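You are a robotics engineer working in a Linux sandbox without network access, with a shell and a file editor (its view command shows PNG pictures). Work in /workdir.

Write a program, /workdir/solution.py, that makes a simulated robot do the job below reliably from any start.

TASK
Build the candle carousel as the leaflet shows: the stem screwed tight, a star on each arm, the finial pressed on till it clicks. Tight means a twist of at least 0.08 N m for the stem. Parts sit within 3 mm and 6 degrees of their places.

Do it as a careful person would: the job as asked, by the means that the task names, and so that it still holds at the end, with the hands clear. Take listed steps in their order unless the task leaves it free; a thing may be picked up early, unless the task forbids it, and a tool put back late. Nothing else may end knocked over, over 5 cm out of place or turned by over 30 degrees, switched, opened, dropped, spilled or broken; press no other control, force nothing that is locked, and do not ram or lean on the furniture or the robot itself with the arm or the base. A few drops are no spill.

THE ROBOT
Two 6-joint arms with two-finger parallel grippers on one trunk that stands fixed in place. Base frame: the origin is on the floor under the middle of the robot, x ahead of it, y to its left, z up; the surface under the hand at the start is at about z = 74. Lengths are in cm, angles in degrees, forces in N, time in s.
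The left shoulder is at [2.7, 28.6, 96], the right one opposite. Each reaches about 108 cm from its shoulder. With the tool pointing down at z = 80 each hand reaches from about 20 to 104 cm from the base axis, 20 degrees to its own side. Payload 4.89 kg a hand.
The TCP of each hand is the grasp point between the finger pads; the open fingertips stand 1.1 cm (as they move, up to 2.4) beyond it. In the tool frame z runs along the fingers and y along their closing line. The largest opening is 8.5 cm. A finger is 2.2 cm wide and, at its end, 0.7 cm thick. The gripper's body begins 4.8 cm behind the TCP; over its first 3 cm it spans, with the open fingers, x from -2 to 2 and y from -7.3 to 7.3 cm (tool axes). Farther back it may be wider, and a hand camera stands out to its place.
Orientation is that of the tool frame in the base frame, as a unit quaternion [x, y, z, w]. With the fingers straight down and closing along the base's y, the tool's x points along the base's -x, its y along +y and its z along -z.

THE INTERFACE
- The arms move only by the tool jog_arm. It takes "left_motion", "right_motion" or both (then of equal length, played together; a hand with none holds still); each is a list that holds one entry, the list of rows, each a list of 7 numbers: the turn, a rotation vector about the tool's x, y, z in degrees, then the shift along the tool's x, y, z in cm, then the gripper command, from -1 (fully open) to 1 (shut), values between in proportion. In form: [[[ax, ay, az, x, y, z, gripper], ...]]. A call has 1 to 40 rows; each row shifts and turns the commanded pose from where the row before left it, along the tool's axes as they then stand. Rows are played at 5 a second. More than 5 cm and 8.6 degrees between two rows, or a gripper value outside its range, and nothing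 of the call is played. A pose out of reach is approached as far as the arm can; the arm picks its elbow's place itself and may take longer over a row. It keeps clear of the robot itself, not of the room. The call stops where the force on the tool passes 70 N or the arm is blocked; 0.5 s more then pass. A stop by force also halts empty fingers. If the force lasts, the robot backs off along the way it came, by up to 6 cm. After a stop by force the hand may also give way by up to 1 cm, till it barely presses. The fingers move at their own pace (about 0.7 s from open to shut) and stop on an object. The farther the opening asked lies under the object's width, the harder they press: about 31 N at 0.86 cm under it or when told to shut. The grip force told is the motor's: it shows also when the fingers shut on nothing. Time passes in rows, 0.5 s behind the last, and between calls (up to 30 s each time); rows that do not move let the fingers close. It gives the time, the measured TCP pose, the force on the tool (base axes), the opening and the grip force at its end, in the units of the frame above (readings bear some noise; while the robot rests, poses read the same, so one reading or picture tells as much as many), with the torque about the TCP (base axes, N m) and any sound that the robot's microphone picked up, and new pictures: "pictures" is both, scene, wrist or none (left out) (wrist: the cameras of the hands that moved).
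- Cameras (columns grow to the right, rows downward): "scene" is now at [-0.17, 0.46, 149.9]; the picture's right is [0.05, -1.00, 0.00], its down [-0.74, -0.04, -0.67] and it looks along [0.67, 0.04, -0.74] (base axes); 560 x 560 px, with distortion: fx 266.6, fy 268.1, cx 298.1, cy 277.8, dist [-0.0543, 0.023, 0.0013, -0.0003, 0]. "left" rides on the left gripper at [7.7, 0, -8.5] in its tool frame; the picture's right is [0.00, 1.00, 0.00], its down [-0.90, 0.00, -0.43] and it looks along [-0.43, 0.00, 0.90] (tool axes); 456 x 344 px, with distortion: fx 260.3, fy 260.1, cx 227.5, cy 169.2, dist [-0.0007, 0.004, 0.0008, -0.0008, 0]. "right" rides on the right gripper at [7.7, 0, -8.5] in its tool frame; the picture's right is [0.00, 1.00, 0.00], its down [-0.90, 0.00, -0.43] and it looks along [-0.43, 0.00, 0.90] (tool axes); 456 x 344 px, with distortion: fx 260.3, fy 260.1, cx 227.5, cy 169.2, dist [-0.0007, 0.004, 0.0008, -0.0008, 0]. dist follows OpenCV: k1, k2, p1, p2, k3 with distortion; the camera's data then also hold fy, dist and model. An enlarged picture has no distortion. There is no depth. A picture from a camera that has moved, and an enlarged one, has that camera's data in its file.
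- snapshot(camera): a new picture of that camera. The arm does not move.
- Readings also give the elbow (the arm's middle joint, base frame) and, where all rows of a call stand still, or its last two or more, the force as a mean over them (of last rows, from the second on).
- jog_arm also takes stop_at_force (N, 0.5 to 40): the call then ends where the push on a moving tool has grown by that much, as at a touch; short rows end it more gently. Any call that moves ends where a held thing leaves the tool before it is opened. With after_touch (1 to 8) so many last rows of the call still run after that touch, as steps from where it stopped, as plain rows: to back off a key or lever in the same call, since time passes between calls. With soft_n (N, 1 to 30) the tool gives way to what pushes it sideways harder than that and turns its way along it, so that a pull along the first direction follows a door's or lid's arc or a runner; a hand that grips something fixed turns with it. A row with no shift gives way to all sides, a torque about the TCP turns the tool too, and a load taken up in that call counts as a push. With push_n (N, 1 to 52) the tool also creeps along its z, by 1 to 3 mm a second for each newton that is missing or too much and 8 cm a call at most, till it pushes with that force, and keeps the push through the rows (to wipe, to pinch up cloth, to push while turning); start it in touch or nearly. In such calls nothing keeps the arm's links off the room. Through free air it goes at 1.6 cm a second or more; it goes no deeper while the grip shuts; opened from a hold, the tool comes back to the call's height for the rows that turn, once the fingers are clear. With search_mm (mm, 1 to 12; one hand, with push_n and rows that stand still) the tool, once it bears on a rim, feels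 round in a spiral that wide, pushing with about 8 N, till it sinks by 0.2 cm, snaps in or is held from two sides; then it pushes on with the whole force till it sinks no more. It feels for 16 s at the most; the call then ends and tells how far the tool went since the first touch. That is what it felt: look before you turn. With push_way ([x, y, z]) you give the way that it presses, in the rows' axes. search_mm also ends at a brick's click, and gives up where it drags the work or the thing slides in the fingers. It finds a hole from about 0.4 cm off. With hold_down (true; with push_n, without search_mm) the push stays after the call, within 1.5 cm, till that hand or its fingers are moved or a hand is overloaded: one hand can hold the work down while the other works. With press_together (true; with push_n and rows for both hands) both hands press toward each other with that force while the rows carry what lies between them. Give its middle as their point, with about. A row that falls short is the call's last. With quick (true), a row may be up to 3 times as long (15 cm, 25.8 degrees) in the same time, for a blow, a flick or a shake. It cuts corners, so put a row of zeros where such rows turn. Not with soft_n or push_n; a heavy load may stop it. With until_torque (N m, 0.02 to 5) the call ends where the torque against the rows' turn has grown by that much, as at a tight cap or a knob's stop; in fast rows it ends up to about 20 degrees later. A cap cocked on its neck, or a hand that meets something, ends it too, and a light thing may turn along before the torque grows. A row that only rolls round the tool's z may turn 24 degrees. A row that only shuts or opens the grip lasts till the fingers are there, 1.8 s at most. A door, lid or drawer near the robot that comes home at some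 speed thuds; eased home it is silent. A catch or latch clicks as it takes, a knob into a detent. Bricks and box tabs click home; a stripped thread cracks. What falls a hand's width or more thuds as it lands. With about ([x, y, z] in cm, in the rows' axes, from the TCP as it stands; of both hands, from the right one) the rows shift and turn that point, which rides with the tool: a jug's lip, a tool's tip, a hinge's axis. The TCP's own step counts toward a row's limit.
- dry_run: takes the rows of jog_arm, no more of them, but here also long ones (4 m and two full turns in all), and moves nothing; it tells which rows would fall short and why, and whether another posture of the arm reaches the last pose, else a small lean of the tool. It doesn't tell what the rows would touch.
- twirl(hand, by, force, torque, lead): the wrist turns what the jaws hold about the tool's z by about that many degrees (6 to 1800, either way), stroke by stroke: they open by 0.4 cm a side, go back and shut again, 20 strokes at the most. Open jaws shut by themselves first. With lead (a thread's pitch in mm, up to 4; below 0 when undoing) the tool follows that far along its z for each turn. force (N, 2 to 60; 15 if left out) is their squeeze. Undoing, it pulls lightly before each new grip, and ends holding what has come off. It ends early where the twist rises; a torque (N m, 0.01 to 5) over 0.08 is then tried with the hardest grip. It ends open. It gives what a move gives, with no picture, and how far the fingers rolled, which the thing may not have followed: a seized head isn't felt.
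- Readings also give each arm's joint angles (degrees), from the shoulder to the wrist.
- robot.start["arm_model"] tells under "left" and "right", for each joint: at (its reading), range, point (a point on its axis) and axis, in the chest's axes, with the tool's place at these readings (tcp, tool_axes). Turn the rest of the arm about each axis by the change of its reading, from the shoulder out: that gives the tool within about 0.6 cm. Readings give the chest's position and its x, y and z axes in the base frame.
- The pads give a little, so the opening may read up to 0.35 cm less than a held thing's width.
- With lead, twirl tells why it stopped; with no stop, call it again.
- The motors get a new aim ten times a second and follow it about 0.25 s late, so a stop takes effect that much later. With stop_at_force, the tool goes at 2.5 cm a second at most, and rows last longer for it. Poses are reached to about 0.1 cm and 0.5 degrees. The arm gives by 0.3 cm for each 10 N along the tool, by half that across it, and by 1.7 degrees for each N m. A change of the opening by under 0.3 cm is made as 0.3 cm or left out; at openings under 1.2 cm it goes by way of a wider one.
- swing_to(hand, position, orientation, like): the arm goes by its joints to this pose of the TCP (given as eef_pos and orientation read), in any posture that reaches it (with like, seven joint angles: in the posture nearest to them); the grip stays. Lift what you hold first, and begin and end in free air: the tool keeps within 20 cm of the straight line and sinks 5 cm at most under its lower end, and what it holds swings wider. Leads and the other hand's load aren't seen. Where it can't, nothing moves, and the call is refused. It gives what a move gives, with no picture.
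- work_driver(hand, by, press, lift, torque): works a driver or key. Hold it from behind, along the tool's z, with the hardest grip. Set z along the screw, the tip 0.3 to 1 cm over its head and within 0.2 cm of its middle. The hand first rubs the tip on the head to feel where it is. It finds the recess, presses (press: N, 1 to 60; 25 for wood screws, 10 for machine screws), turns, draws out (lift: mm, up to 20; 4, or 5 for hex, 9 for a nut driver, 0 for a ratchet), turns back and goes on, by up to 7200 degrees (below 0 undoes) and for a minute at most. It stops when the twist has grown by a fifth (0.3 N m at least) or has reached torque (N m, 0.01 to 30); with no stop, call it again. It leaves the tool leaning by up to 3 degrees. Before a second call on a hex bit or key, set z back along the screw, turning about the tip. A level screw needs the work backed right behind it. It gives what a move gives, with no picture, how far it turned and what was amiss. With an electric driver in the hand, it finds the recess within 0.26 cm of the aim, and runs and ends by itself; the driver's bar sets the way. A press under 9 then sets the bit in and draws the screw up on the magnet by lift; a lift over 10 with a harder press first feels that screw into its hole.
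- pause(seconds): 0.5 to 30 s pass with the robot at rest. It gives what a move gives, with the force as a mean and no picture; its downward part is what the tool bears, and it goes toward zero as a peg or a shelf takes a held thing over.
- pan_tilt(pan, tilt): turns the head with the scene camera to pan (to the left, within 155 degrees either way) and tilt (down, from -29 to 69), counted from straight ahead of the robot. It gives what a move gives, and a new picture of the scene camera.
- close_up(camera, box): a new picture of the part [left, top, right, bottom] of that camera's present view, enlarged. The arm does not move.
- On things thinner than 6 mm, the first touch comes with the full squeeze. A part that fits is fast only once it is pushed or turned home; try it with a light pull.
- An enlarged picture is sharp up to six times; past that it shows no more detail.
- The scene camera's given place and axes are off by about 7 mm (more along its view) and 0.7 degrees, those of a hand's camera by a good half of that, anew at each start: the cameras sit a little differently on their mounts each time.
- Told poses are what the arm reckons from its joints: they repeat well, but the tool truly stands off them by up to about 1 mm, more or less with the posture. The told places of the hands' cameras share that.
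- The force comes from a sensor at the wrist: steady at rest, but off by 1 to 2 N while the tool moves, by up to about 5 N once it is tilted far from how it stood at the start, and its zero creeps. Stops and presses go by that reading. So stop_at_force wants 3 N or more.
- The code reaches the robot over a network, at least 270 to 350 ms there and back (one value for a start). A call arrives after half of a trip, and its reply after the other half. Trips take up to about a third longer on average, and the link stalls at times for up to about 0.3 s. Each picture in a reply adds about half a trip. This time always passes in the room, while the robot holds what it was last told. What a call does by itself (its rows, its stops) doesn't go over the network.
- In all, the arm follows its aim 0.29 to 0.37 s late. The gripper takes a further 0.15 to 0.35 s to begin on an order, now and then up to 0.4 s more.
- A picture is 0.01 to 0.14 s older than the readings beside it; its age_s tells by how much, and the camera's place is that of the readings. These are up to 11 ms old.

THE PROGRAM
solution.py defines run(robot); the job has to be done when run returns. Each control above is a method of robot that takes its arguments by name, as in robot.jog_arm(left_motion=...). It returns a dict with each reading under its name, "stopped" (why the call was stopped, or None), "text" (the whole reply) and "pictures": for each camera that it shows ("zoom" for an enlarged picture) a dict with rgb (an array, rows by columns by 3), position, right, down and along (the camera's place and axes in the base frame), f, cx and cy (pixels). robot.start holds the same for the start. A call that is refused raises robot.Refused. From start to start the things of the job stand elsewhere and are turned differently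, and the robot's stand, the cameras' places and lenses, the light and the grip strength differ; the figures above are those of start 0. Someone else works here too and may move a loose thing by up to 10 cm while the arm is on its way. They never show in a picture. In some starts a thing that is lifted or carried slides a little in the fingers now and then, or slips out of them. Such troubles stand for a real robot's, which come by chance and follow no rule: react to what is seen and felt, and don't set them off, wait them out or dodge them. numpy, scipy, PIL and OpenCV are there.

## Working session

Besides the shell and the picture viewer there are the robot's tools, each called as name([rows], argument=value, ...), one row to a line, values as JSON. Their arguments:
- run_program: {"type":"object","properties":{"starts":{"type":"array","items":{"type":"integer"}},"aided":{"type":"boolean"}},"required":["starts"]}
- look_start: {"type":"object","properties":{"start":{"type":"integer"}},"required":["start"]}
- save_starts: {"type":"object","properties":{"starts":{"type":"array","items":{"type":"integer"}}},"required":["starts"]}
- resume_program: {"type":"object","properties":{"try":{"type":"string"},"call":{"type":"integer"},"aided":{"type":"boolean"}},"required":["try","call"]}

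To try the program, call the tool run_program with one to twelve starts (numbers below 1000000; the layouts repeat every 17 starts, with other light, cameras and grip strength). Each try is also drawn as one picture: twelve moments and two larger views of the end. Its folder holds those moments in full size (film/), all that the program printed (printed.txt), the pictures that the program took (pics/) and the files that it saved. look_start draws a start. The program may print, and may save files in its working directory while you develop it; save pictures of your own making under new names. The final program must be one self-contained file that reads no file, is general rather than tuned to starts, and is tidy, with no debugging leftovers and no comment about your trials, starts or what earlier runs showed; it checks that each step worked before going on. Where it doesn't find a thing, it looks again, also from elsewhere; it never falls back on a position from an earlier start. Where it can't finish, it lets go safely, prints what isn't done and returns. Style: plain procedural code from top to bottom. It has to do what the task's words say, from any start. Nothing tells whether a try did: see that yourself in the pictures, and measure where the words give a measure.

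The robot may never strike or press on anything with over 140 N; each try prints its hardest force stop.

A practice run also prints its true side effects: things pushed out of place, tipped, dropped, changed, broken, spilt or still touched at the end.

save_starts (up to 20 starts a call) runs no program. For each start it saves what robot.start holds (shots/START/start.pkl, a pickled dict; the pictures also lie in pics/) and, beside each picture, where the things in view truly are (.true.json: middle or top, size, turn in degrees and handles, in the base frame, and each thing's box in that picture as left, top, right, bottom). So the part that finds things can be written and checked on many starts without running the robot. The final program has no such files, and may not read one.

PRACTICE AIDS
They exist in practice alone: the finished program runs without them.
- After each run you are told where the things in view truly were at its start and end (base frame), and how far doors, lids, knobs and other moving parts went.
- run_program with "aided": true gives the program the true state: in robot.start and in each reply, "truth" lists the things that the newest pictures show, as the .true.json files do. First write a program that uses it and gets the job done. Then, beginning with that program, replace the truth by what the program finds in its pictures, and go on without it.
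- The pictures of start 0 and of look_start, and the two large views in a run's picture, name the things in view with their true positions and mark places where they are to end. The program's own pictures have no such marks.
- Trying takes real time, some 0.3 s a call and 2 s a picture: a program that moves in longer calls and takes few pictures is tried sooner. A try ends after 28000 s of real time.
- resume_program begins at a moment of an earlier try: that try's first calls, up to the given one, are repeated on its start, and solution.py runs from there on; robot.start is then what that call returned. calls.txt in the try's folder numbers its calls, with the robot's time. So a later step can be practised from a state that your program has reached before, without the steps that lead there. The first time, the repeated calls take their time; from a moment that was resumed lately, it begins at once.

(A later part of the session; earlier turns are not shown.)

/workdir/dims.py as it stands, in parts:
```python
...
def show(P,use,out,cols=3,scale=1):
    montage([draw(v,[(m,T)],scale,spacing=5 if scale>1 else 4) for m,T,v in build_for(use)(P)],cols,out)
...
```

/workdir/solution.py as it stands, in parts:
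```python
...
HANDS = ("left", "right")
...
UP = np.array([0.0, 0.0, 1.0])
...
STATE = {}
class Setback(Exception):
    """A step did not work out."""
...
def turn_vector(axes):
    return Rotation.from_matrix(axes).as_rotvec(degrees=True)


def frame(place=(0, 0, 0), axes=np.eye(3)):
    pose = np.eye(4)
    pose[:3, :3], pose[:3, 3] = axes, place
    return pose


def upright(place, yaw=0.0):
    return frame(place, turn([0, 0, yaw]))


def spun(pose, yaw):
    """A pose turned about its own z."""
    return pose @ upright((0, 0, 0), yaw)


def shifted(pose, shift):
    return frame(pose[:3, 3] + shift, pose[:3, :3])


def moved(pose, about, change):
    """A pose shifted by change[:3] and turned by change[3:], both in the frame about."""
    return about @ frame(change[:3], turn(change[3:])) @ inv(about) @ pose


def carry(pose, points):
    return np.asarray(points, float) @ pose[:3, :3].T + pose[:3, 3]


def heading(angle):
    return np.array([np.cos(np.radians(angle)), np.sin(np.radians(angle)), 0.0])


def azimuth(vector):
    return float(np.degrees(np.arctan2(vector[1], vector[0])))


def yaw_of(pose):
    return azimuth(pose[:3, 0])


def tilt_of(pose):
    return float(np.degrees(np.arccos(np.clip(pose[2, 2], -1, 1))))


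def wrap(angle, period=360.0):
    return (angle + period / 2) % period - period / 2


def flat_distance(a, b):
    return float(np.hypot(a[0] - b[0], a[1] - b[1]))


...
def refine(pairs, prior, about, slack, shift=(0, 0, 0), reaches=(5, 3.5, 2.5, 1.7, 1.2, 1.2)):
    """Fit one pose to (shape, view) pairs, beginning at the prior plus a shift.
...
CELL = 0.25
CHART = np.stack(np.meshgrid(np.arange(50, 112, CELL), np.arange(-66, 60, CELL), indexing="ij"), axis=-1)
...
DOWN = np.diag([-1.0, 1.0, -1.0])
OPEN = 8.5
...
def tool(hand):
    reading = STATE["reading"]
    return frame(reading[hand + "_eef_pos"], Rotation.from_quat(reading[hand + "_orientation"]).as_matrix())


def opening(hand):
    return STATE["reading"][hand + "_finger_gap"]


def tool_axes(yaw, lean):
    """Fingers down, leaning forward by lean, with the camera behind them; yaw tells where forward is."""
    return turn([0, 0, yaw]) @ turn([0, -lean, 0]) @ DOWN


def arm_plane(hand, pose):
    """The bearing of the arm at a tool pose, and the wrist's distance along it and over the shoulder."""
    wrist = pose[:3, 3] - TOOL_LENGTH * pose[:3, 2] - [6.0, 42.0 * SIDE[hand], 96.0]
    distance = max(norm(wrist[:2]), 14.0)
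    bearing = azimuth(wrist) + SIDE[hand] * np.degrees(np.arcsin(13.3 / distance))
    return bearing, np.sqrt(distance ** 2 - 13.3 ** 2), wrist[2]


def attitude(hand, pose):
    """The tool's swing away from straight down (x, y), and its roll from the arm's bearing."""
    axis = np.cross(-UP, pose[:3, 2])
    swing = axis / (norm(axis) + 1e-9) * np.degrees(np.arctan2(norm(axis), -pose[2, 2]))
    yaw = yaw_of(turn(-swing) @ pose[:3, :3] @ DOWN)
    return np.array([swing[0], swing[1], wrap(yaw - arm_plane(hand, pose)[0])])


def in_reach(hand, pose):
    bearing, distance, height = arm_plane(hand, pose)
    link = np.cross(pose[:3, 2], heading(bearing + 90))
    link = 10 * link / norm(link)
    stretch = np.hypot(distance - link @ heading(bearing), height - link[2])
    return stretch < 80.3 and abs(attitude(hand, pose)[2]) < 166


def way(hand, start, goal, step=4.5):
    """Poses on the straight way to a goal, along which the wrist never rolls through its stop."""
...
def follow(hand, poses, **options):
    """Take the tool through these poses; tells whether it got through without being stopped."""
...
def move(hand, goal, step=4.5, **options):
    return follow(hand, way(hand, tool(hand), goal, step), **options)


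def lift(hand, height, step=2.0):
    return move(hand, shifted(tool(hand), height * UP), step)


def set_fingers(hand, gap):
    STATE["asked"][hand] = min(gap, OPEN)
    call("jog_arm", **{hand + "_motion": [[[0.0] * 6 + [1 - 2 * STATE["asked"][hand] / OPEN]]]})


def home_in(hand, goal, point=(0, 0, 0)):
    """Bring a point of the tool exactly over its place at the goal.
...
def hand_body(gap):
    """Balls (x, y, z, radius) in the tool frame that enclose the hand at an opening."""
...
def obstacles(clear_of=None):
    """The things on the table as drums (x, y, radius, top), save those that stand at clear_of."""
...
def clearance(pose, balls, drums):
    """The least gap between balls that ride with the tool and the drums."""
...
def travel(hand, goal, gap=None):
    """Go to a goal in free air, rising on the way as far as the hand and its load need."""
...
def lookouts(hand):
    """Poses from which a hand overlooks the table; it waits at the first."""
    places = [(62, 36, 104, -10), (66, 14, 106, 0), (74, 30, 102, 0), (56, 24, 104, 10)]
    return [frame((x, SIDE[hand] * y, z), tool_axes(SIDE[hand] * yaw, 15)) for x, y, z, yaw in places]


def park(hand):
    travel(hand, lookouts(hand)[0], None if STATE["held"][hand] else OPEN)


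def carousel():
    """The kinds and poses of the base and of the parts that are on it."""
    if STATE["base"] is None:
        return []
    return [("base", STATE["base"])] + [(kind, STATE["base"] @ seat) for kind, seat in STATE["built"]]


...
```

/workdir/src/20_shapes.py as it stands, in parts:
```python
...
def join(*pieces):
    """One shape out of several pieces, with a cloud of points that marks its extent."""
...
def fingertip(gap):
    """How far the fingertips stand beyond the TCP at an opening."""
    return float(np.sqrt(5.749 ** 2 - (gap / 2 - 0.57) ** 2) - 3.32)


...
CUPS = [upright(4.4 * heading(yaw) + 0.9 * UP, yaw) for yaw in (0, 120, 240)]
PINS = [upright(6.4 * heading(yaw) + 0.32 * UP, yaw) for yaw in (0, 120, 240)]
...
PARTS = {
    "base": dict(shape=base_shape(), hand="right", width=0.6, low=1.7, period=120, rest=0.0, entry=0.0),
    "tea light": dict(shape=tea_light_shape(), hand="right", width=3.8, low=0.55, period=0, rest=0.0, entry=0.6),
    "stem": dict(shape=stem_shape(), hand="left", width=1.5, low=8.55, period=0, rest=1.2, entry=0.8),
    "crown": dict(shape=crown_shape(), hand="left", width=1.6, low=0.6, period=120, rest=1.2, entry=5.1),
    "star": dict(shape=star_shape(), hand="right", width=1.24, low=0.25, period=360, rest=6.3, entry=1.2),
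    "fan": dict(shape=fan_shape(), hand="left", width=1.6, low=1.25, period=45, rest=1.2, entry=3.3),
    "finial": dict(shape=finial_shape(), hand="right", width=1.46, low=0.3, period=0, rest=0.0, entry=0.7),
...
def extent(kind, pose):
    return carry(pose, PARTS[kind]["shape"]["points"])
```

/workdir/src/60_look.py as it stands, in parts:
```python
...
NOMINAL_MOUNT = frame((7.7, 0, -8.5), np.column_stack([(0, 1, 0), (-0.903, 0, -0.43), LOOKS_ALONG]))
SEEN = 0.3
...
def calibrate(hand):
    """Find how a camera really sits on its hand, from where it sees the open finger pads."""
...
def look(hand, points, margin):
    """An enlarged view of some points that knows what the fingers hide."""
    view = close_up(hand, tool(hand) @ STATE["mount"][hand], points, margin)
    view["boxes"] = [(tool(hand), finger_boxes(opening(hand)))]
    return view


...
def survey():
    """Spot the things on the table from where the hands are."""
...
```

```bash
cd /workdir && cat >> src/60_look.py <<'E'
def screens(hand, kind, pose):
    """The solids that may hide a part: those of the carousel and of the hand's load, but not its own."""
    things = carousel()
    if STATE["held"][hand]:
        things.append((STATE["held"][hand][0], tool(hand) @ STATE["held"][hand][1]))
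    things = [thing for thing in things if thing[0] != kind or norm(thing[1][:3, 3] - pose[:3, 3]) > 1.5]
    return [(place, PARTS[name]["shape"]["solids"] + PARTS[name].get("shade", [])) for name, place in things]


def sight(hand, kind, guess, reach, spin=0.0, tilt=0.3):
    """Measure a part that is within reach of a guess and turned by up to spin; None if it isn't there."""
    part = PARTS[kind]
    points = np.vstack([extent(kind, spun(guess, yaw)) for yaw in (-spin, 0, spin)])
    view = look(hand, points, reach + 0.4)
    view["screens"] = screens(hand, kind, guess)
    away = heading(azimuth(guess[:3, 3] - view["camera"][:3, 3]))
    guesses = [shifted(spun(guess, yaw), step * away)
               for yaw in spread(min(spin, part["period"] / 2), 4) for step in spread(reach, 0.6)]
    slack = [2, 2, 0.15, tilt, tilt, 5 if part["period"] else 0]
    pose, score = match(part["shape"], view, guesses, reach, frame(part["shape"]["middle"]), slack)
    return pose if score > SEEN else None


def check_grip(hand):
    kind = STATE["held"][hand][0]
    if opening(hand) < 0.5 * PARTS[kind]["width"]:
        STATE["held"][hand] = None
        raise Setback(f"the {kind} slipped out of the fingers")


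def measure_load(hand):
    """Measure how the part lies in the fingers now, since it may have slid; returns its pose."""
    check_grip(hand)
    kind, held = STATE["held"][hand]
    part, pose = PARTS[kind], tool(hand) @ held
    view = look(hand, extent(kind, pose), 0.9)
    view["screens"] = screens(hand, kind, pose)
    closing = pose[:3, :3].T @ tool(hand)[:3, 1]
    about = upright((part["low"] + 0.6) * UP, azimuth(closing) - 90)
    guesses = [shifted(moved(pose, pose @ about, [0, 0, 0, 0, tip, 0]), depth * view["camera"][:3, 2])
               for tip in spread(20, 4) for depth in spread(0.6, 0.3)]
    slack = [1, 0.05, 1, 1, 10, 4 if part["period"] else 0]
    pose, score = match(part["shape"], view, guesses, 0.9, about, slack)
    if score < SEEN:
        raise Setback(f"the {kind} can't be made out in the fingers")
    STATE["held"][hand] = (kind, inv(tool(hand)) @ pose)
    return pose


def seat_of(kind):
    """Where a part that has been put on sits, in the frame of the base; None before that."""
    return next((seat for name, seat in STATE["built"] if name == kind), None)


def note_seat(kind, seat):
    STATE["built"] = [(name, seat if name == kind else old) for name, old in STATE["built"]]


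def measure_base(hand):
    """Measure the base again, together with the stem once that is tight; tells whether it is still there."""
    pose = sight(hand, "base", STATE["base"], 0.6, spin=4, tilt=0.1)
    if pose is None:
        return False
    STATE["base"] = pose
    if STATE["tight"]:
        stem = pose @ seat_of("stem")
        view = look(hand, extent("stem", stem), 0.6)
        view["screens"] = screens(hand, "stem", stem)
        slack = [0.02, 0.02, 0.02, 0.2, 0.2, 0]
        stem = refine([(PARTS["stem"]["shape"], view)], stem, stem, slack, reaches=(3, 2, 1.2, 1.2))
        STATE["base"] = stem @ inv(seat_of("stem"))
    return True


def measure_crown(hand):
    """Measure the crown on the stem, where it spins and rocks freely; tells whether it is still there."""
    pose = sight(hand, "crown", STATE["base"] @ seat_of("crown"), 0.5, spin=60, tilt=3)
    if pose is not None:
        note_seat("crown", inv(STATE["base"]) @ pose)
    return pose is not None


E
cat > src/70_handle.py <<'E'
# ---------------------------------------------------------------- taking and placing parts


def grasp_pose(kind, yaw, lean):
    """The tool's pose in the frame of a part that it grips."""
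    sine, axes = np.sin(np.radians(lean)), tool_axes(yaw, lean)
    height = PARTS[kind]["low"] + (1.1 - 1.2 * abs(sine)) * abs(sine)
    return frame(height * UP - axes @ (1.2 * sine, 0, fingertip(PARTS[kind]["width"])), axes)


def headroom(kind):
    """How far the hand rises from a grip till its fingertips are clear of the part."""
    return PARTS[kind]["shape"]["points"][:, 2].max() - PARTS[kind]["low"] + 1.0


def strain(hand, kind, pose, grasp, drums):
    """How awkward a grip on a part at this pose is; infinite if the hand has no reach or no room."""
    goal, rise = pose @ grasp, max(headroom(kind), PARTS[kind]["entry"]) + 3.5
    if not (in_reach(hand, goal) and in_reach(hand, shifted(goal, rise * UP))):
        return np.inf
    room = clearance(goal, hand_body(PARTS[kind]["width"] + 1.8), drums[:-1])
    return abs(attitude(hand, goal)[2]) / 90 + 2 * max(0, 1.5 - room) if room > 0.1 else np.inf


def easiest(hand, kind, places, grasp):
    """The least strain of a grip at any of these places, and the index of that place."""
    drums = {tuple(place[:3, 3]): None for place in places}
    drums = {spot: obstacles(spot) for spot in drums}
    return min((strain(hand, kind, place, grasp, drums[tuple(place[:3, 3])]), k) for k, place in enumerate(places))


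def choose_grasp(hand, kind, pose, places=(), leans=(15, 20, 10, 25, 5, 30, 0, 35)):
    """The grip that suits a part both where it is and at one of the places where it is to go."""
    drums, best = obstacles(pose[:3, 3]), (np.inf, None)
    yaws = range(160, 201, 10) if kind == "star" else range(0, 360, 15)
    grasps = [(rank / 4, grasp_pose(kind, yaw, lean)) for rank, lean in enumerate(leans) for yaw in yaws]
    for cost, grasp in sorted(((cost + strain(hand, kind, pose, grasp, drums), grasp) for cost, grasp in grasps),
                              key=lambda option: option[0]):
        if cost < best[0]:
            best = min(best, (cost + (easiest(hand, kind, places, grasp)[0] if places else 0), grasp),
                       key=lambda option: option[0])
    if best[1] is None:
        raise Setback(f"no grip on the {kind} is in reach")
    return best[1]


def forget(kind, pose):
    STATE["loose"] = [thing for thing in STATE["loose"] if thing[0] != kind or thing[1] is not pose]


def find(hand, kind):
    """Go over a loose part and measure it. If it isn't where it was spotted, look again, also from elsewhere."""
    for lookout in [None] + lookouts(hand):
        if lookout is not None:
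            travel(hand, lookout, None if STATE["held"][hand] else OPEN)
            survey()
        for guess in [pose for name, pose in STATE["loose"] if name == kind]:
            try:
                grasp = choose_grasp(hand, kind, guess)
            except Setback:
                continue
            gap = None if STATE["held"][hand] else PARTS[kind]["width"] + 1.8
            travel(hand, shifted(guess @ grasp, (headroom(kind) + 3.5) * UP), gap)
            pose = sight(hand, kind, guess, 1.4, spin=60 if kind in ("base", "fan") else 16)
            forget(kind, guess)
            if pose is not None:
                STATE["loose"].insert(0, (kind, pose))
                return pose
    raise Setback(f"the {kind} was not found")


def take_hold(hand, kind, pose, grasp):
    """Bring the fingers round a part, see that it is still there, and close them on it."""
    width = PARTS[kind]["width"]
    travel(hand, shifted(pose @ grasp, headroom(kind) * UP), width + 1.8)
    seen = sight(hand, kind, pose, 0.6, spin=4) if move(hand, pose @ grasp, 0.5, stop_at_force=5) else None
    if seen is not None:
        home_in(hand, seen @ grasp, (0, 0, fingertip(width)))
        held = inv(tool(hand)) @ seen
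        set_fingers(hand, 0)
        if abs(opening(hand) - width) < 0.3:
            STATE["held"][hand] = (kind, held)
            return
        set_fingers(hand, width + 1.8)
    lift(hand, headroom(kind) + 2)
    raise Setback(f"the {kind} was not where the fingers came down")


def let_go(hand):
    kind = STATE["held"][hand][0]
    STATE["held"][hand] = None
    set_fingers(hand, opening(hand) + 1.0)
    lift(hand, headroom(kind) + 3.0)


def lower(hand, stages, force=4):
    """Go straight down in stages of (depth, step); tells whether the way ended at a touch."""
    poses = [tool(hand)]
    for depth, step in stages:
        poses += way(hand, poses[-1], shifted(poses[-1], -depth * UP), step) if depth > 0 else []
    return not follow(hand, poses[1:], stop_at_force=force)


def is_seated(kind, pose, goal):
    """Whether a part is at its goal, leaving its turn about the upright aside."""
    lowest = -0.9 if kind == "star" else -0.3
    return (flat_distance(pose[:3, 3], goal[:3, 3]) < 0.25 and lowest < pose[2, 3] - goal[2, 3] < 0.25
            and tilt_of(pose) < 5.5)


def put_on(hand, seats):
    """Put the held part on one of its seats and let go; returns the index of the seat."""
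    kind = STATE["held"][hand][0]
    entry = PARTS[kind]["entry"]
    for _ in range(5):
        grasp = inv(STATE["held"][hand][1])
        cost, index = easiest(hand, kind, [STATE["base"] @ seat for seat in seats()], grasp)
        if cost == np.inf:
            break
        travel(hand, shifted(STATE["base"] @ seats()[index], (entry + 3.5) * UP) @ grasp)
        check_grip(hand)
        if not (measure_crown(hand) if kind == "star" else measure_base(hand)):
            find_base(hand)
            continue
        measure_load(hand)
        goal, held = STATE["base"] @ seats()[index], STATE["held"][hand][1]
        start = shifted(goal, (entry + 0.4) * UP) @ inv(held)
        if move(hand, start, 0.5, stop_at_force=5):
            home_in(hand, start, held[:3, 3])
            beyond = 0.9 if kind == "star" else 0.4
            touched = lower(hand, [(0.8, 0.13), (entry - 0.7, 0.35), (min(entry - 0.4, 0.3) + beyond, 0.1)])
            if is_seated(kind, measure_load(hand), goal) and touched:
                let_go(hand)
                return index
        lift(hand, entry + 2, 1.0)
    raise Setback(f"the {kind} would not go on")


def find_base(hand):
    """Find the base anew, wherever it has been moved to."""
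    old = STATE["base"]
    for lookout in [None] * (old is None) + lookouts(hand):
        if lookout is not None:
            travel(hand, lookout)
            survey()
        for guess in [pose for name, pose in STATE["loose"] if name == "base"]:
            forget("base", guess)
            STATE["base"] = upright(guess[:3, 3], 0 if old is None else yaw_of(old))
            bearing = arm_plane(hand, frame(guess[:3, 3], DOWN))[0]
            height = 21 if STATE["built"] else 13
            travel(hand, frame(guess[:3, 3] - 4 * heading(bearing) + height * UP, tool_axes(bearing, 15)))
            pose = sight(hand, "base", STATE["base"], 1.8, spin=60, tilt=0.1)
            if pose is not None:
                STATE["base"] = pose
                return
    raise Setback("the base was not found")


E
cat > src/80_job.py <<'E'
# ---------------------------------------------------------------- the steps of the leaflet

WORK_SPOT = np.array([71.0, -2.0])


def with_retries(step, tries=4):
    for attempt in range(tries):
        try:
            return step()
        except Setback as trouble:
            print(f"Setback: {trouble}.")
            if attempt == tries - 1:
                raise


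def free_spot():
    """The place nearest to the work spot to which the base can be slid in a straight line."""
    start = STATE["base"][:2, 3]
    free = STATE["bare"] | (norm(CHART - start, axis=2) < 9.0)
    room = CELL * cv2.distanceTransform(free.astype(np.uint8), cv2.DIST_L2, 5)
    places = CHART[room > 8.3]
    for place in places[np.argsort(norm(places - WORK_SPOT, axis=1))]:
        cells = np.round((np.linspace(start, place, 30) - CHART[0, 0]) / CELL).astype(int)
        if room[cells[:, 0], cells[:, 1]].min() > 8.0:
            return place
    return start


def bring_base():
    """Slide the base, by its stud, to where both hands can work on it from above."""
    hand = "right"
    find_base(hand)
    start = STATE["base"]
    goal = upright([*free_spot(), start[2, 3]], yaw_of(start))
    if flat_distance(start[:3, 3], goal[:3, 3]) < 3:
        return
    take_hold(hand, "base", start, choose_grasp(hand, "base", start, [goal], leans=(20, 15, 25, 30, 35)))
    raised = shifted(tool(hand), 0.55 * UP)
    over = shifted(raised, goal[:3, 3] - start[:3, 3])
    follow(hand, way(hand, tool(hand), raised, 0.2) + way(hand, raised, over, 1.2)
           + way(hand, over, shifted(over, -0.55 * UP), 0.2))
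    STATE["base"] = upright([*(tool(hand) @ STATE["held"][hand][1])[:2, 3], start[2, 3]], yaw_of(start))
    let_go(hand)
    pose = sight(hand, "base", STATE["base"], 1.0, spin=60, tilt=0.1)
    if pose is None or flat_distance(pose[:3, 3], goal[:3, 3]) > 3:
        raise Setback("the base did not come along")
    STATE["base"] = pose


def install(kind, seats):
    """Fetch a part, put it on one of its seats (in the frame of the base) and see that it sits there."""
    hand = PARTS[kind]["hand"]
    if not STATE["held"][hand]:
        pose = find(hand, kind)
        try:
            take_hold(hand, kind, pose, choose_grasp(hand, kind, pose, [STATE["base"] @ seat for seat in seats()]))
        finally:
            forget(kind, pose)
        lift(hand, 2.2, 0.6)
    index = put_on(hand, seats)
    if kind == "star":
        measure_crown(hand)
    goal = STATE["base"] @ seats()[index]
    pose = sight(hand, kind, goal, 0.6, spin=20, tilt=4)
    if pose is None or not is_seated(kind, pose, goal):
        STATE["loose"] = [(kind, pose)] * (pose is not None) + STATE["loose"]
        raise Setback(f"the {kind} does not sit in its place")
    STATE["built"].append((kind, inv(STATE["base"]) @ pose if PARTS[kind]["period"] else seats()[index]))


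def any_turn(seat, step=15):
    return [spun(seat, yaw) for yaw in range(0, 360, step)]


def place_tea_lights():
    for cup in CUPS:
        with_retries(lambda: install("tea light", lambda: any_turn(cup)))


def screw_stem():
    hand = "left"
    if not measure_base(hand):
        find_base(hand)
    stem = STATE["base"] @ seat_of("stem")
    take_hold(hand, "stem", stem, choose_grasp(hand, "stem", stem, leans=[0]))
    for _ in range(4):
        reason = call("twirl", hand=hand, by=1440, force=15, torque=0.15, lead=1.0)["stopped"]
        if reason:
            break
    let_go(hand)
    if not reason or "torque asked for" not in reason:
        raise Setback("the stem did not tighten")
    note_seat("stem", frame(1.6 * UP))
    STATE["tight"] = True


def free_pins():
    """The seats of the stars that are still missing, under the tips of the crown's pins."""
    pins = [seat_of("crown") @ pin for pin in PINS]
    stars = [seat for kind, seat in STATE["built"] if kind == "star"]
    return [upright(carry(pin, 1.2 * UP) - 1.2 * UP, yaw_of(pin)) for pin in pins]


def hang_stars():
    for pin in range(3):
        with_retries(lambda: install("star", lambda: free_pins()[pin:pin + 1]))


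def press_finial():
    """Press the finial home with the shut fingertips."""
    hand = "right"
    for force in (22, 28, 34):
        if not measure_base(hand):
            find_base(hand)
        tip = carry(STATE["base"] @ seat_of("finial"), 2.6 * UP)
        axes = tool_axes(arm_plane(hand, frame(tip, DOWN))[0], 0)
        over = frame(tip + axes @ (0, 0.35, -fingertip(0) - 0.6), axes)
        travel(hand, shifted(over, 2 * UP), 0)
        home_in(hand, over, (0, 0, fingertip(0)))
        lower(hand, [(0.5, 0.15), (0.4 + 0.035 * force, 0.08)], force)
        clicked = "snap" in STATE["reading"]["text"]
        lift(hand, 4)
        if clicked:
            return
    raise Setback("the finial did not click")


def run(robot):
    STATE.clear()
    STATE.update(robot=robot, reading=robot.start, asked=dict.fromkeys(HANDS, OPEN), held=dict.fromkeys(HANDS),
                 mount={}, loose=[], base=None, built=[], tight=False)
    for hand in HANDS:
        park(hand)
        calibrate(hand)
    survey()
    with_retries(bring_base)
    place_tea_lights()
    if flat_distance(STATE["base"][:3, 3], WORK_SPOT) > 4:
        with_retries(bring_base)
    park("right")
    with_retries(lambda: install("stem", lambda: any_turn(frame(1.9 * UP))))
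    with_retries(screw_stem)
    with_retries(lambda: install("crown", lambda: any_turn(upright(11.6 * UP, 60), 120)))
    park("left")
    hang_stars()
    park("right")
    with_retries(lambda: install("fan", lambda: any_turn(upright(13.4 * UP, yaw_of(seat_of("crown"))))))
    park("left")
    with_retries(lambda: install("finial", lambda: any_turn(frame(16.0 * UP))))
    with_retries(press_finial)
    park("right")
E
python3 - <<'E'
s=open('/workdir/src/20_shapes.py').read()
s=s.replace('''period=45, rest=1.2, entry=3.3),''','''period=45, rest=1.2, entry=3.3,
                shade=[(0, 0, 0, 4.8, 0.4, 0.95)]),''')
open('/workdir/src/20_shapes.py','w').write(s)
E
cat > devlog.py <<'E'


# ======== development wrapper
import pickle as _pk, time as _tm, traceback as _tb, sys as _sys
_REC=dict(calls=[],fits=[]); _LOG=[]
def _say(*a):
    _LOG.append(f"[{len(_REC['calls'])}|{STATE['reading'].get('time')}] "+' '.join(str(x) for x in a))
def _f(v,n=2): return '('+' '.join(f'{x:.{n}f}' for x in np.ravel(v))+')'
def _p(T): return 'None' if T is None else f"{_f(T[:3,3])} yaw {yaw_of(T):.1f} tilt {tilt_of(T):.1f}"
_call=call
def call(control,**a):
    r=_call(control,**a)
    _REC['calls'].append((control,a,r))
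    ex=[l[:200] for l in r['text'].split('\n') if not l.startswith(('left_','right_','chest','head','time','left joints','right joints','taken','stopped in row'))]
    if control in('twirl','pause') or (control=='jog_arm' and (r['stopped'] or ex)):
        h=a.get('hand') or ('left' if 'left_motion' in a else 'right')
        _say('   ',control,h[0],_f(r[h+'_eef_pos']),'F',_f(r[h+'_wrist_force'],1),'gap',r[h+'_finger_gap'],(r['stopped'] or '')[:90],ex or '')
    return r
_match=match
def match(shape,view,guesses,reach,about,slack,tries=3):
    t=_tm.time(); pose,score=_match(shape,view,guesses,reach,about,slack,tries)
    kind=next((k for k,p in PARTS.items() if p['shape'] is shape),'pads')
    _REC['fits'].append(dict(call=len(_REC['calls']),kind=kind,camera=view['camera'],boxes=view['boxes'],screens=view['screens'],guess=guesses[0],pose=pose,score=score,by=_sys._getframe(1).f_code.co_name))
    d=inv(guesses[0])@pose
    _say('  ',_sys._getframe(1).f_code.co_name,kind,f'{score:.2f}',_p(pose),'d',_f(pose[:3,3]-guesses[0][:3,3]),_f(turn_vector(d[:3,:3]),1),f'{_tm.time()-t:.1f}s')
    return pose,score
def _wrap(name,show):
    f0=globals()[name]
    def f(*a,**k):
        r=f0(*a,**k); _say(name,show(r,*a,**k)); return r
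    globals()[name]=f
_wrap('survey',lambda r:' '.join(f"{k[:3]}{_f(p[:2,3],1)}" for k,p in STATE['loose'] if k!='post'))
_wrap('calibrate',lambda r,h:f"{h} {r} {_f((inv(NOMINAL_MOUNT)@STATE['mount'][h])[:3,3])}")
_wrap('choose_grasp',lambda r,h,k,p,*a,**kw:f"{k} att {_f(attitude(h,p@r),0)}")
_wrap('home_in',lambda r,h,g,pt=(0,0,0):f"miss {_f(carry(g,pt)-carry(tool(h),pt),3)}")
_wrap('is_seated',lambda r,k,p,g:f"{k} {r} d {_f(p[:3,3]-g[:3,3])} tilt {tilt_of(p):.1f} dyaw {wrap(yaw_of(p)-yaw_of(g)):.1f}")
_wrap('set_fingers',lambda r,h,g:f"{g:.1f} -> {opening(h)} F{_f(STATE['reading'][h+'_wrist_force'],1)}")
_print=print
def print(*a): _say('PRINT',*a); _print(f"t={STATE['reading'].get('time')}",*a)
_run=run
def run(robot):
    t=_tm.time(); _REC['start']=robot.start
    try: _run(robot)
    except Exception: _say(_tb.format_exc()); _print(_tb.format_exc()[-500:])
    _print(f'real {_tm.time()-t:.0f}s')
    if not hasattr(type(robot),'offline'):
        open('log.txt','w').write('\n'.join(_LOG)+'\n'); _pk.dump(_REC,open('rec.pkl','wb'))
E
cat > mk.sh <<'E'
#!/bin/sh
# dev build: sources + logging wrapper;  "./mk.sh final" leaves the wrapper out
cd /workdir; if [ "$1" = final ]; then cat src/*.py > solution.py; else cat src/*.py devlog.py > solution.py; fi; python3 -c "import solution"
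E
chmod +x mk.sh; ./mk.sh
```

```text
(no output)
```

run_program(starts=[0,1], aided=true)

```text
start 0: the program ran to its end; ended at 772 s after 387 calls; force stops 0; side effects: none; picture: runs/014_start0/film.png
truly, at the start (base frame, cm): carousel base middle [92.1, -2.8, 75.3], turned -89.0 degrees; red tea light middle [74.1, -16.7, 74.7], turned 152.0 degrees; red tea light middle [79.8, -24.3, 74.7], turned -152.0 degrees; red tea light middle [72.0, -29.3, 74.7], turned 176.0 degrees; three-armed crown middle [80.8, 22.2, 76.1], turned -93.0 degrees; star charm middle [92.9, -17.5, 78.9], turned -175.0 degrees; star charm middle [93.5, -24.5, 78.9], turned -175.0 degrees; star charm middle [94.0, -31.5, 78.9], turned -175.0 degrees; fan wheel middle [83.1, 34.1, 76.4], turned -93.0 degrees; stem middle [81.9, 12.2, 82.7], turned 177.0 degrees; finial middle [78.0, -40.1, 75.3], turned 167.0 degrees; peg board middle [82.5, 23.1, 75.4], turned -93.0 degrees
truly, at the end (base frame, cm): carousel base middle [75.6, -8.0, 75.3], turned -90.0 degrees; red tea light middle [73.4, -11.8, 75.6], turned 137.0 degrees; red tea light middle [80.0, -8.0, 75.6], turned -137.0 degrees; red tea light middle [73.3, -4.1, 75.6], turned -169.0 degrees; three-armed crown middle [74.0, -8.0, 86.5], turned -90.0 degrees; star charm middle [78.9, -13.6, 84.7], turned -51.0 degrees; star charm middle [69.1, -8.0, 84.6], turned 179.0 degrees; star charm middle [78.9, -2.2, 84.7], turned 60.0 degrees; fan wheel middle [75.6, -8.0, 88.6], turned -121.0 degrees; stem middle [75.6, -8.0, 83.2], turned 163.0 degrees; finial middle [72.4, -7.8, 88.5], turned -84.0 degrees; star stand middle [93.7, -24.5, 77.6], turned -85.0 degrees; peg board middle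 [82.5, 23.1, 75.4], turned -93.0 degrees; leaflet middle [115.5, -14.6, 87.3], turned -101.0 degrees
t=26.3 Setback: the base was not where the fingers came down.
t=355.8 Setback: the crown can't be made out in the fingers.
t=678.7 Setback: the finial does not sit in its place.
t=709.2 Setback: the finial was not found.
t=740.1 Setback: the finial was not found.
t=771.3 Setback: the finial was not found.
^^^^^^^^^^^^^^^^^^^^^^^^^
  File "solution.py", line 975, in with_retries
    return step()
  File "solution.py", line 1115, in <lambda>
    with_retries(lambda: install("finial", lambda: any_turn(frame(16.0 * UP))))
                         ~~~~~~~^^^^^^^^^^^^^^^^^^^^^^^^^^^^^^^^^^^^^^^^^^^^^^
  File "solution.py", line 1020, in install
    pose = find(hand, kind)
  File "solution.py", line 877, in find
    raise Setback(f"the {kind} was not found")
<run_path>.Setback: the finial was not found

real 1025s

start 1: the program ran to its end; ended at 681 s after 347 calls; force stops 0; side effects: none; picture: runs/014_start1/film.png
truly, at the start (base frame, cm): carousel base middle [87.9, -5.4, 75.3], turned -94.0 degrees; red tea light middle [72.3, -13.8, 74.7], turned 173.0 degrees; red tea light middle [85.0, -19.2, 74.7], turned -149.0 degrees; red tea light middle [83.7, -28.8, 74.7], turned 174.0 degrees; three-armed crown middle [89.6, 23.4, 76.1], turned -111.0 degrees; star charm middle [94.5, -18.7, 78.9], turned 180.0 degrees; star charm middle [94.4, -25.7, 78.9], turned 180.0 degrees; star charm middle [94.4, -32.7, 78.9], turned 180.0 degrees; fan wheel middle [95.3, 34.1, 76.4], turned -111.0 degrees; stem middle [87.5, 13.5, 82.7], turned 159.0 degrees; finial middle [94.0, -41.5, 75.3], turned -171.0 degrees
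truly, at the end (base frame, cm): carousel base middle [74.8, -7.6, 75.3], turned -94.0 degrees; red tea light middle [72.9, -3.6, 75.6], turned 169.0 degrees; red tea light middle [72.2, -11.1, 75.6], turned -140.0 degrees; red tea light middle [79.1, -8.0, 75.6], turned -176.0 degrees; three-armed crown middle [73.1, -7.4, 86.5], turned -95.0 degrees; star charm middle [77.5, -13.5, 84.7], turned -64.0 degrees; star charm middle [68.2, -6.9, 84.7], turned 173.0 degrees; star charm middle [78.5, -2.2, 84.7], turned 54.0 degrees; fan wheel middle [74.8, -7.6, 88.6], turned -135.0 degrees; stem middle [74.8, -7.6, 83.2], turned 155.0 degrees; finial middle [74.8, -7.6, 91.2], turned 156.0 degrees; peg board middle [91.4, 23.8, 75.4], turned -111.0 degrees; star stand middle [94.6, -25.7, 77.6], turned -90.0 degrees; leaflet middle [111.7, -15.0, 87.3], turned -85.0 degrees
real 898s
```

```bash
cd /workdir && ls && ls runs/014_start0 && wc -l src/*.py && cat runs/014_start0/printed.txt
```

```text
P0.pkl
P1.pkl
P2.pkl
P3.pkl
P4.pkl
cal1.pkl
cal1.py
d2.py
d3.py
d4.py
d5.py
d6.py
d7.py
dev_survey.py
devlog.py
dims.py
dv.py
ld.py
lib0.py
lib1.py
mk.sh
mont.py
old
pics
rec12.pkl
runs
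shots
solution.py
src
start0
t_survey.py
v
calls.txt
film
film.png
log.txt
pics
printed.txt
rec.pkl
solution.py
   24 src/00_head.py
   69 src/10_geom.py
  117 src/20_shapes.py
  176 src/30_edges.py
   93 src/40_colour.py
  172 src/50_arms.py
  157 src/60_look.py
  158 src/70_handle.py
  151 src/80_job.py
 1117 total
t=26.3 Setback: the base was not where the fingers came down.
t=355.8 Setback: the crown can't be made out in the fingers.
t=678.7 Setback: the finial does not sit in its place.
t=709.2 Setback: the finial was not found.
t=740.1 Setback: the finial was not found.
t=771.3 Setback: the finial was not found.
^^^^^^^^^^^^^^^^^^^^^^^^^
  File "solution.py", line 975, in with_retries
    return step()
  File "solution.py", line 1115, in <lambda>
    with_retries(lambda: install("finial", lambda: any_turn(frame(16.0 * UP))))
                         ~~~~~~~^^^^^^^^^^^^^^^^^^^^^^^^^^^^^^^^^^^^^^^^^^^^^^
  File "solution.py", line 1020, in install
    pose = find(hand, kind)
  File "solution.py", line 877, in find
    raise Setback(f"the {kind} was not found")
<run_path>.Setback: the finial was not found

real 1025s
```

```bash
cd /workdir && cat src/00_head.py src/10_geom.py src/20_shapes.py
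```

```text
"""Build the candle carousel in the order of its leaflet.

Things are spotted by colour in wide pictures of the hand cameras and then measured by
matching their outlines to enlarged pictures. Lengths are in cm, angles in degrees,
and a pose is a 4 x 4 matrix in the robot's base frame.
"""

import cv2
import numpy as np
from numpy.linalg import inv, norm
from scipy.spatial.transform import Rotation

HANDS = ("left", "right")
TABLE = 74.0
UP = np.array([0.0, 0.0, 1.0])

# What the program knows as it goes: the robot, its last reading, and where things are.
STATE = {}


class Setback(Exception):
    """A step did not work out."""


# ---------------------------------------------------------------- geometry


def turn(vector):
    """The rotation matrix of a rotation vector."""
    return Rotation.from_rotvec(vector, degrees=True).as_matrix()


def turn_vector(axes):
    return Rotation.from_matrix(axes).as_rotvec(degrees=True)


def frame(place=(0, 0, 0), axes=np.eye(3)):
    pose = np.eye(4)
    pose[:3, :3], pose[:3, 3] = axes, place
    return pose


def upright(place, yaw=0.0):
    return frame(place, turn([0, 0, yaw]))


def spun(pose, yaw):
    """A pose turned about its own z."""
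    return pose @ upright((0, 0, 0), yaw)


def shifted(pose, shift):
    return frame(pose[:3, 3] + shift, pose[:3, :3])


def moved(pose, about, change):
    """A pose shifted by change[:3] and turned by change[3:], both in the frame about."""
    return about @ frame(change[:3], turn(change[3:])) @ inv(about) @ pose


def carry(pose, points):
    return np.asarray(points, float) @ pose[:3, :3].T + pose[:3, 3]


def heading(angle):
    return np.array([np.cos(np.radians(angle)), np.sin(np.radians(angle)), 0.0])


def azimuth(vector):
    return float(np.degrees(np.arctan2(vector[1], vector[0])))


def yaw_of(pose):
    return azimuth(pose[:3, 0])


def tilt_of(pose):
    return float(np.degrees(np.arccos(np.clip(pose[2, 2], -1, 1))))


def wrap(angle, period=360.0):
    return (angle + period / 2) % period - period / 2


def flat_distance(a, b):
    return float(np.hypot(a[0] - b[0], a[1] - b[1]))


def spread(reach, step):
    """Evenly spaced values from -reach to reach, the smallest first."""
    return sorted(np.arange(-(reach // step), reach // step + 1) * step, key=abs)


# ---------------------------------------------------------------- the shapes of the parts
# A shape stands on its origin. Its edges are rings (x, y, z, radius), the sides of round
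# walls (x, y, z0, r0, z1, r1) and lines; solids (x, y, inner, outer, z0, z1) hide edges.


def lathe(profile, x=0.0, y=0.0, smooth=()):
    """A round piece from its (radius, height) corners; the smooth ones show no ring."""
    sides = [(r0, z0, r1, z1) for (r0, z0), (r1, z1) in zip(profile, profile[1:]) if z1 > z0]
    return {"rings": [(x, y, z, r) for k, (r, z) in enumerate(profile) if k not in smooth],
            "walls": [(x, y, z0, r0, z1, r1) for r0, z0, r1, z1 in sides if z1 - z0 > 0.15],
            "solids": [(x, y, 0, min(r0, r1), z0, z1) for r0, z0, r1, z1 in sides]}


def polyline(corners):
    return {"lines": list(zip(corners, corners[1:]))}


def join(*pieces):
    """One shape out of several pieces, with a cloud of points that marks its extent."""
    shape = {key: [item for piece in pieces for item in piece.get(key, ())]
             for key in ("rings", "walls", "lines", "solids")}
    points = [r * heading(angle) + [x, y, z] for x, y, z, r in shape["rings"] for angle in range(0, 360, 45)]
    points += [end for line in shape["lines"] for end in line]
    shape["points"] = np.array(points + [(x, y, z1) for x, y, _, _, z1, _ in shape["walls"]])
    shape["middle"] = shape["points"].mean(axis=0)
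    return shape


def base_shape():
    pieces = [lathe([(7.17, 0.23), (7.17, 0.77), (7.06, 0.9)]), lathe([(1.3, 0.9), (1.2, 1.6)]),
              lathe([(0.3, 1.6), (0.3, 2.5), (0.17, 2.7)], smooth=(1,))]
    for x, y, _ in (cup[:3, 3] for cup in CUPS):
        corners = [(0.9, 2.31), (1.42, 2.31), (1.49, 2.25), (1.49, 1.985), (0.9, 1.98)]
        pieces.append({"rings": [(x, y, z, r) for z, r in corners], "solids": [(x, y, 1.97, 2.3, 0.8, 1.47)]})
    return join(*pieces)


def tea_light_shape():
    return join(lathe([(1.9, 0), (1.9, 1.5), (1.835, 1.5)]))


def stem_shape():
    return join(lathe([(1.09, 0), (1.09, 1.29), (0.75, 1.9), (0.75, 9.95), (0.7, 10)], smooth=(2,)),
                lathe([(0.25, 10), (0.25, 14.9), (0.13, 15.1)], smooth=(1, 2)))


def crown_shape():
    pieces = [lathe([(0.8, 0), (0.8, 1.735), (0.74, 1.8), (0.295, 1.8)])]
    for pin in PINS:
        x, y, _ = pin[:3, 3]
        pieces += [lathe([(0.595, 0), (0.595, 0.32)], x, y),
                   lathe([(0.2, 0.32), (0.2, 1.28), (0.07, 1.5)], x, y, smooth=(1, 2))]
        pieces += [polyline(carry(pin, [(-5.6, side, -0.02), (-0.6, side, -0.02)])) for side in (-0.22, 0.22)]
    return join(*pieces)


def star_shape():
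    """The sleeve with the star hanging on its +x side."""
    corners = [(0.92, radius * np.sin(angle), radius * np.cos(angle) - 2.72)
               for angle, radius in zip(np.radians(np.arange(36, 360, 36)), [0.79, 1.8] * 5)]
    strap = [(0.14, 1.01), (0.14, -1.3)], [(-0.14, -1.3), (-0.14, 1.01), (0.14, 1.01)]
    ends = [[(0.92, y, z) for y, z in side] for side in strap]
    return join(lathe([(0.62, 0), (0.62, 1.34), (0.56, 1.4), (0.25, 1.4)]), polyline(ends[0] + corners + ends[1]))


def fan_shape():
    blade = [(0.8, 0.215), (4.3, 1.14), (4.8, 0.55), (4.8, -0.55), (4.3, -1.14), (0.8, -0.215)]
    blade = [(along, across, 0.674 + 0.45 * across) for along, across in blade]
    return join(lathe([(0.8, 0.9), (0.8, 2.335), (0.74, 2.4), (0.295, 2.4)], smooth=(0,)),
                *[polyline(carry(upright((0, 0, 0), yaw), blade)) for yaw in range(0, 360, 45)])


def finial_shape():
    return join(lathe([(0.7, 0), (0.7, 0.69)]), lathe([(0.73, 0.78), (0.73, 1.59), (0.08, 2.6)]))


def fingertip(gap):
    """How far the fingertips stand beyond the TCP at an opening."""
    return float(np.sqrt(5.749 ** 2 - (gap / 2 - 0.57) ** 2) - 3.32)


def pad_shape(gap, side):
    """The edges of one finger pad in the tool frame, as its hand's camera sees them."""
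    tip = fingertip(gap)
    face, front, back = (side * (gap / 2 + depth) for depth in (-0.019, 0.158, 0.66))
    return join({"lines": [((1.1, front, tip - 0.6), (1.1, front, tip - 2.9)),
                           ((1.1, back, tip - 0.6), (1.1, back, tip - 2.9)),
                           ((1.1, front, tip - 3.7), (1.1, back, tip - 3.7)),
                           ((1.05, front, tip - 0.22), (1.05, back, tip - 0.22)),
                           ((-1.055, face, tip - 0.6), (-1.055, face, tip - 3.2)),
                           ((0.5, face, tip), (-0.5, face, tip))]})


# The seats of the tea lights on the base, and of the stars on the crown.
CUPS = [upright(4.4 * heading(yaw) + 0.9 * UP, yaw) for yaw in (0, 120, 240)]
PINS = [upright(6.4 * heading(yaw) + 0.32 * UP, yaw) for yaw in (0, 120, 240)]

# For each kind of part: the hand that takes it, its width in the fingers, the height on it
# of the pads' lowest corner, after what turn it looks the same (0: it is round), how high
# over the table it waits, and how far it slides onto its seat.
PARTS = {
    "base": dict(shape=base_shape(), hand="right", width=0.6, low=1.7, period=120, rest=0.0, entry=0.0),
    "tea light": dict(shape=tea_light_shape(), hand="right", width=3.8, low=0.55, period=0, rest=0.0, entry=0.6),
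    "stem": dict(shape=stem_shape(), hand="left", width=1.5, low=8.55, period=0, rest=1.2, entry=0.8),
    "crown": dict(shape=crown_shape(), hand="left", width=1.6, low=0.6, period=120, rest=1.2, entry=5.1),
    "star": dict(shape=star_shape(), hand="right", width=1.24, low=0.25, period=360, rest=6.3, entry=1.2),
    "fan": dict(shape=fan_shape(), hand="left", width=1.6, low=1.25, period=45, rest=1.2, entry=3.3,
                shade=[(0, 0, 0, 4.8, 0.4, 0.95)]),
    "finial": dict(shape=finial_shape(), hand="right", width=1.46, low=0.3, period=0, rest=0.0, entry=0.7),
    "post": dict(shape=join(lathe([(4.0, 0), (4.0, 1.2)]), lathe([(0.6, 1.2), (0.6, 7.3)])), rest=0.0),
}


def extent(kind, pose):
    return carry(pose, PARTS[kind]["shape"]["points"])
```

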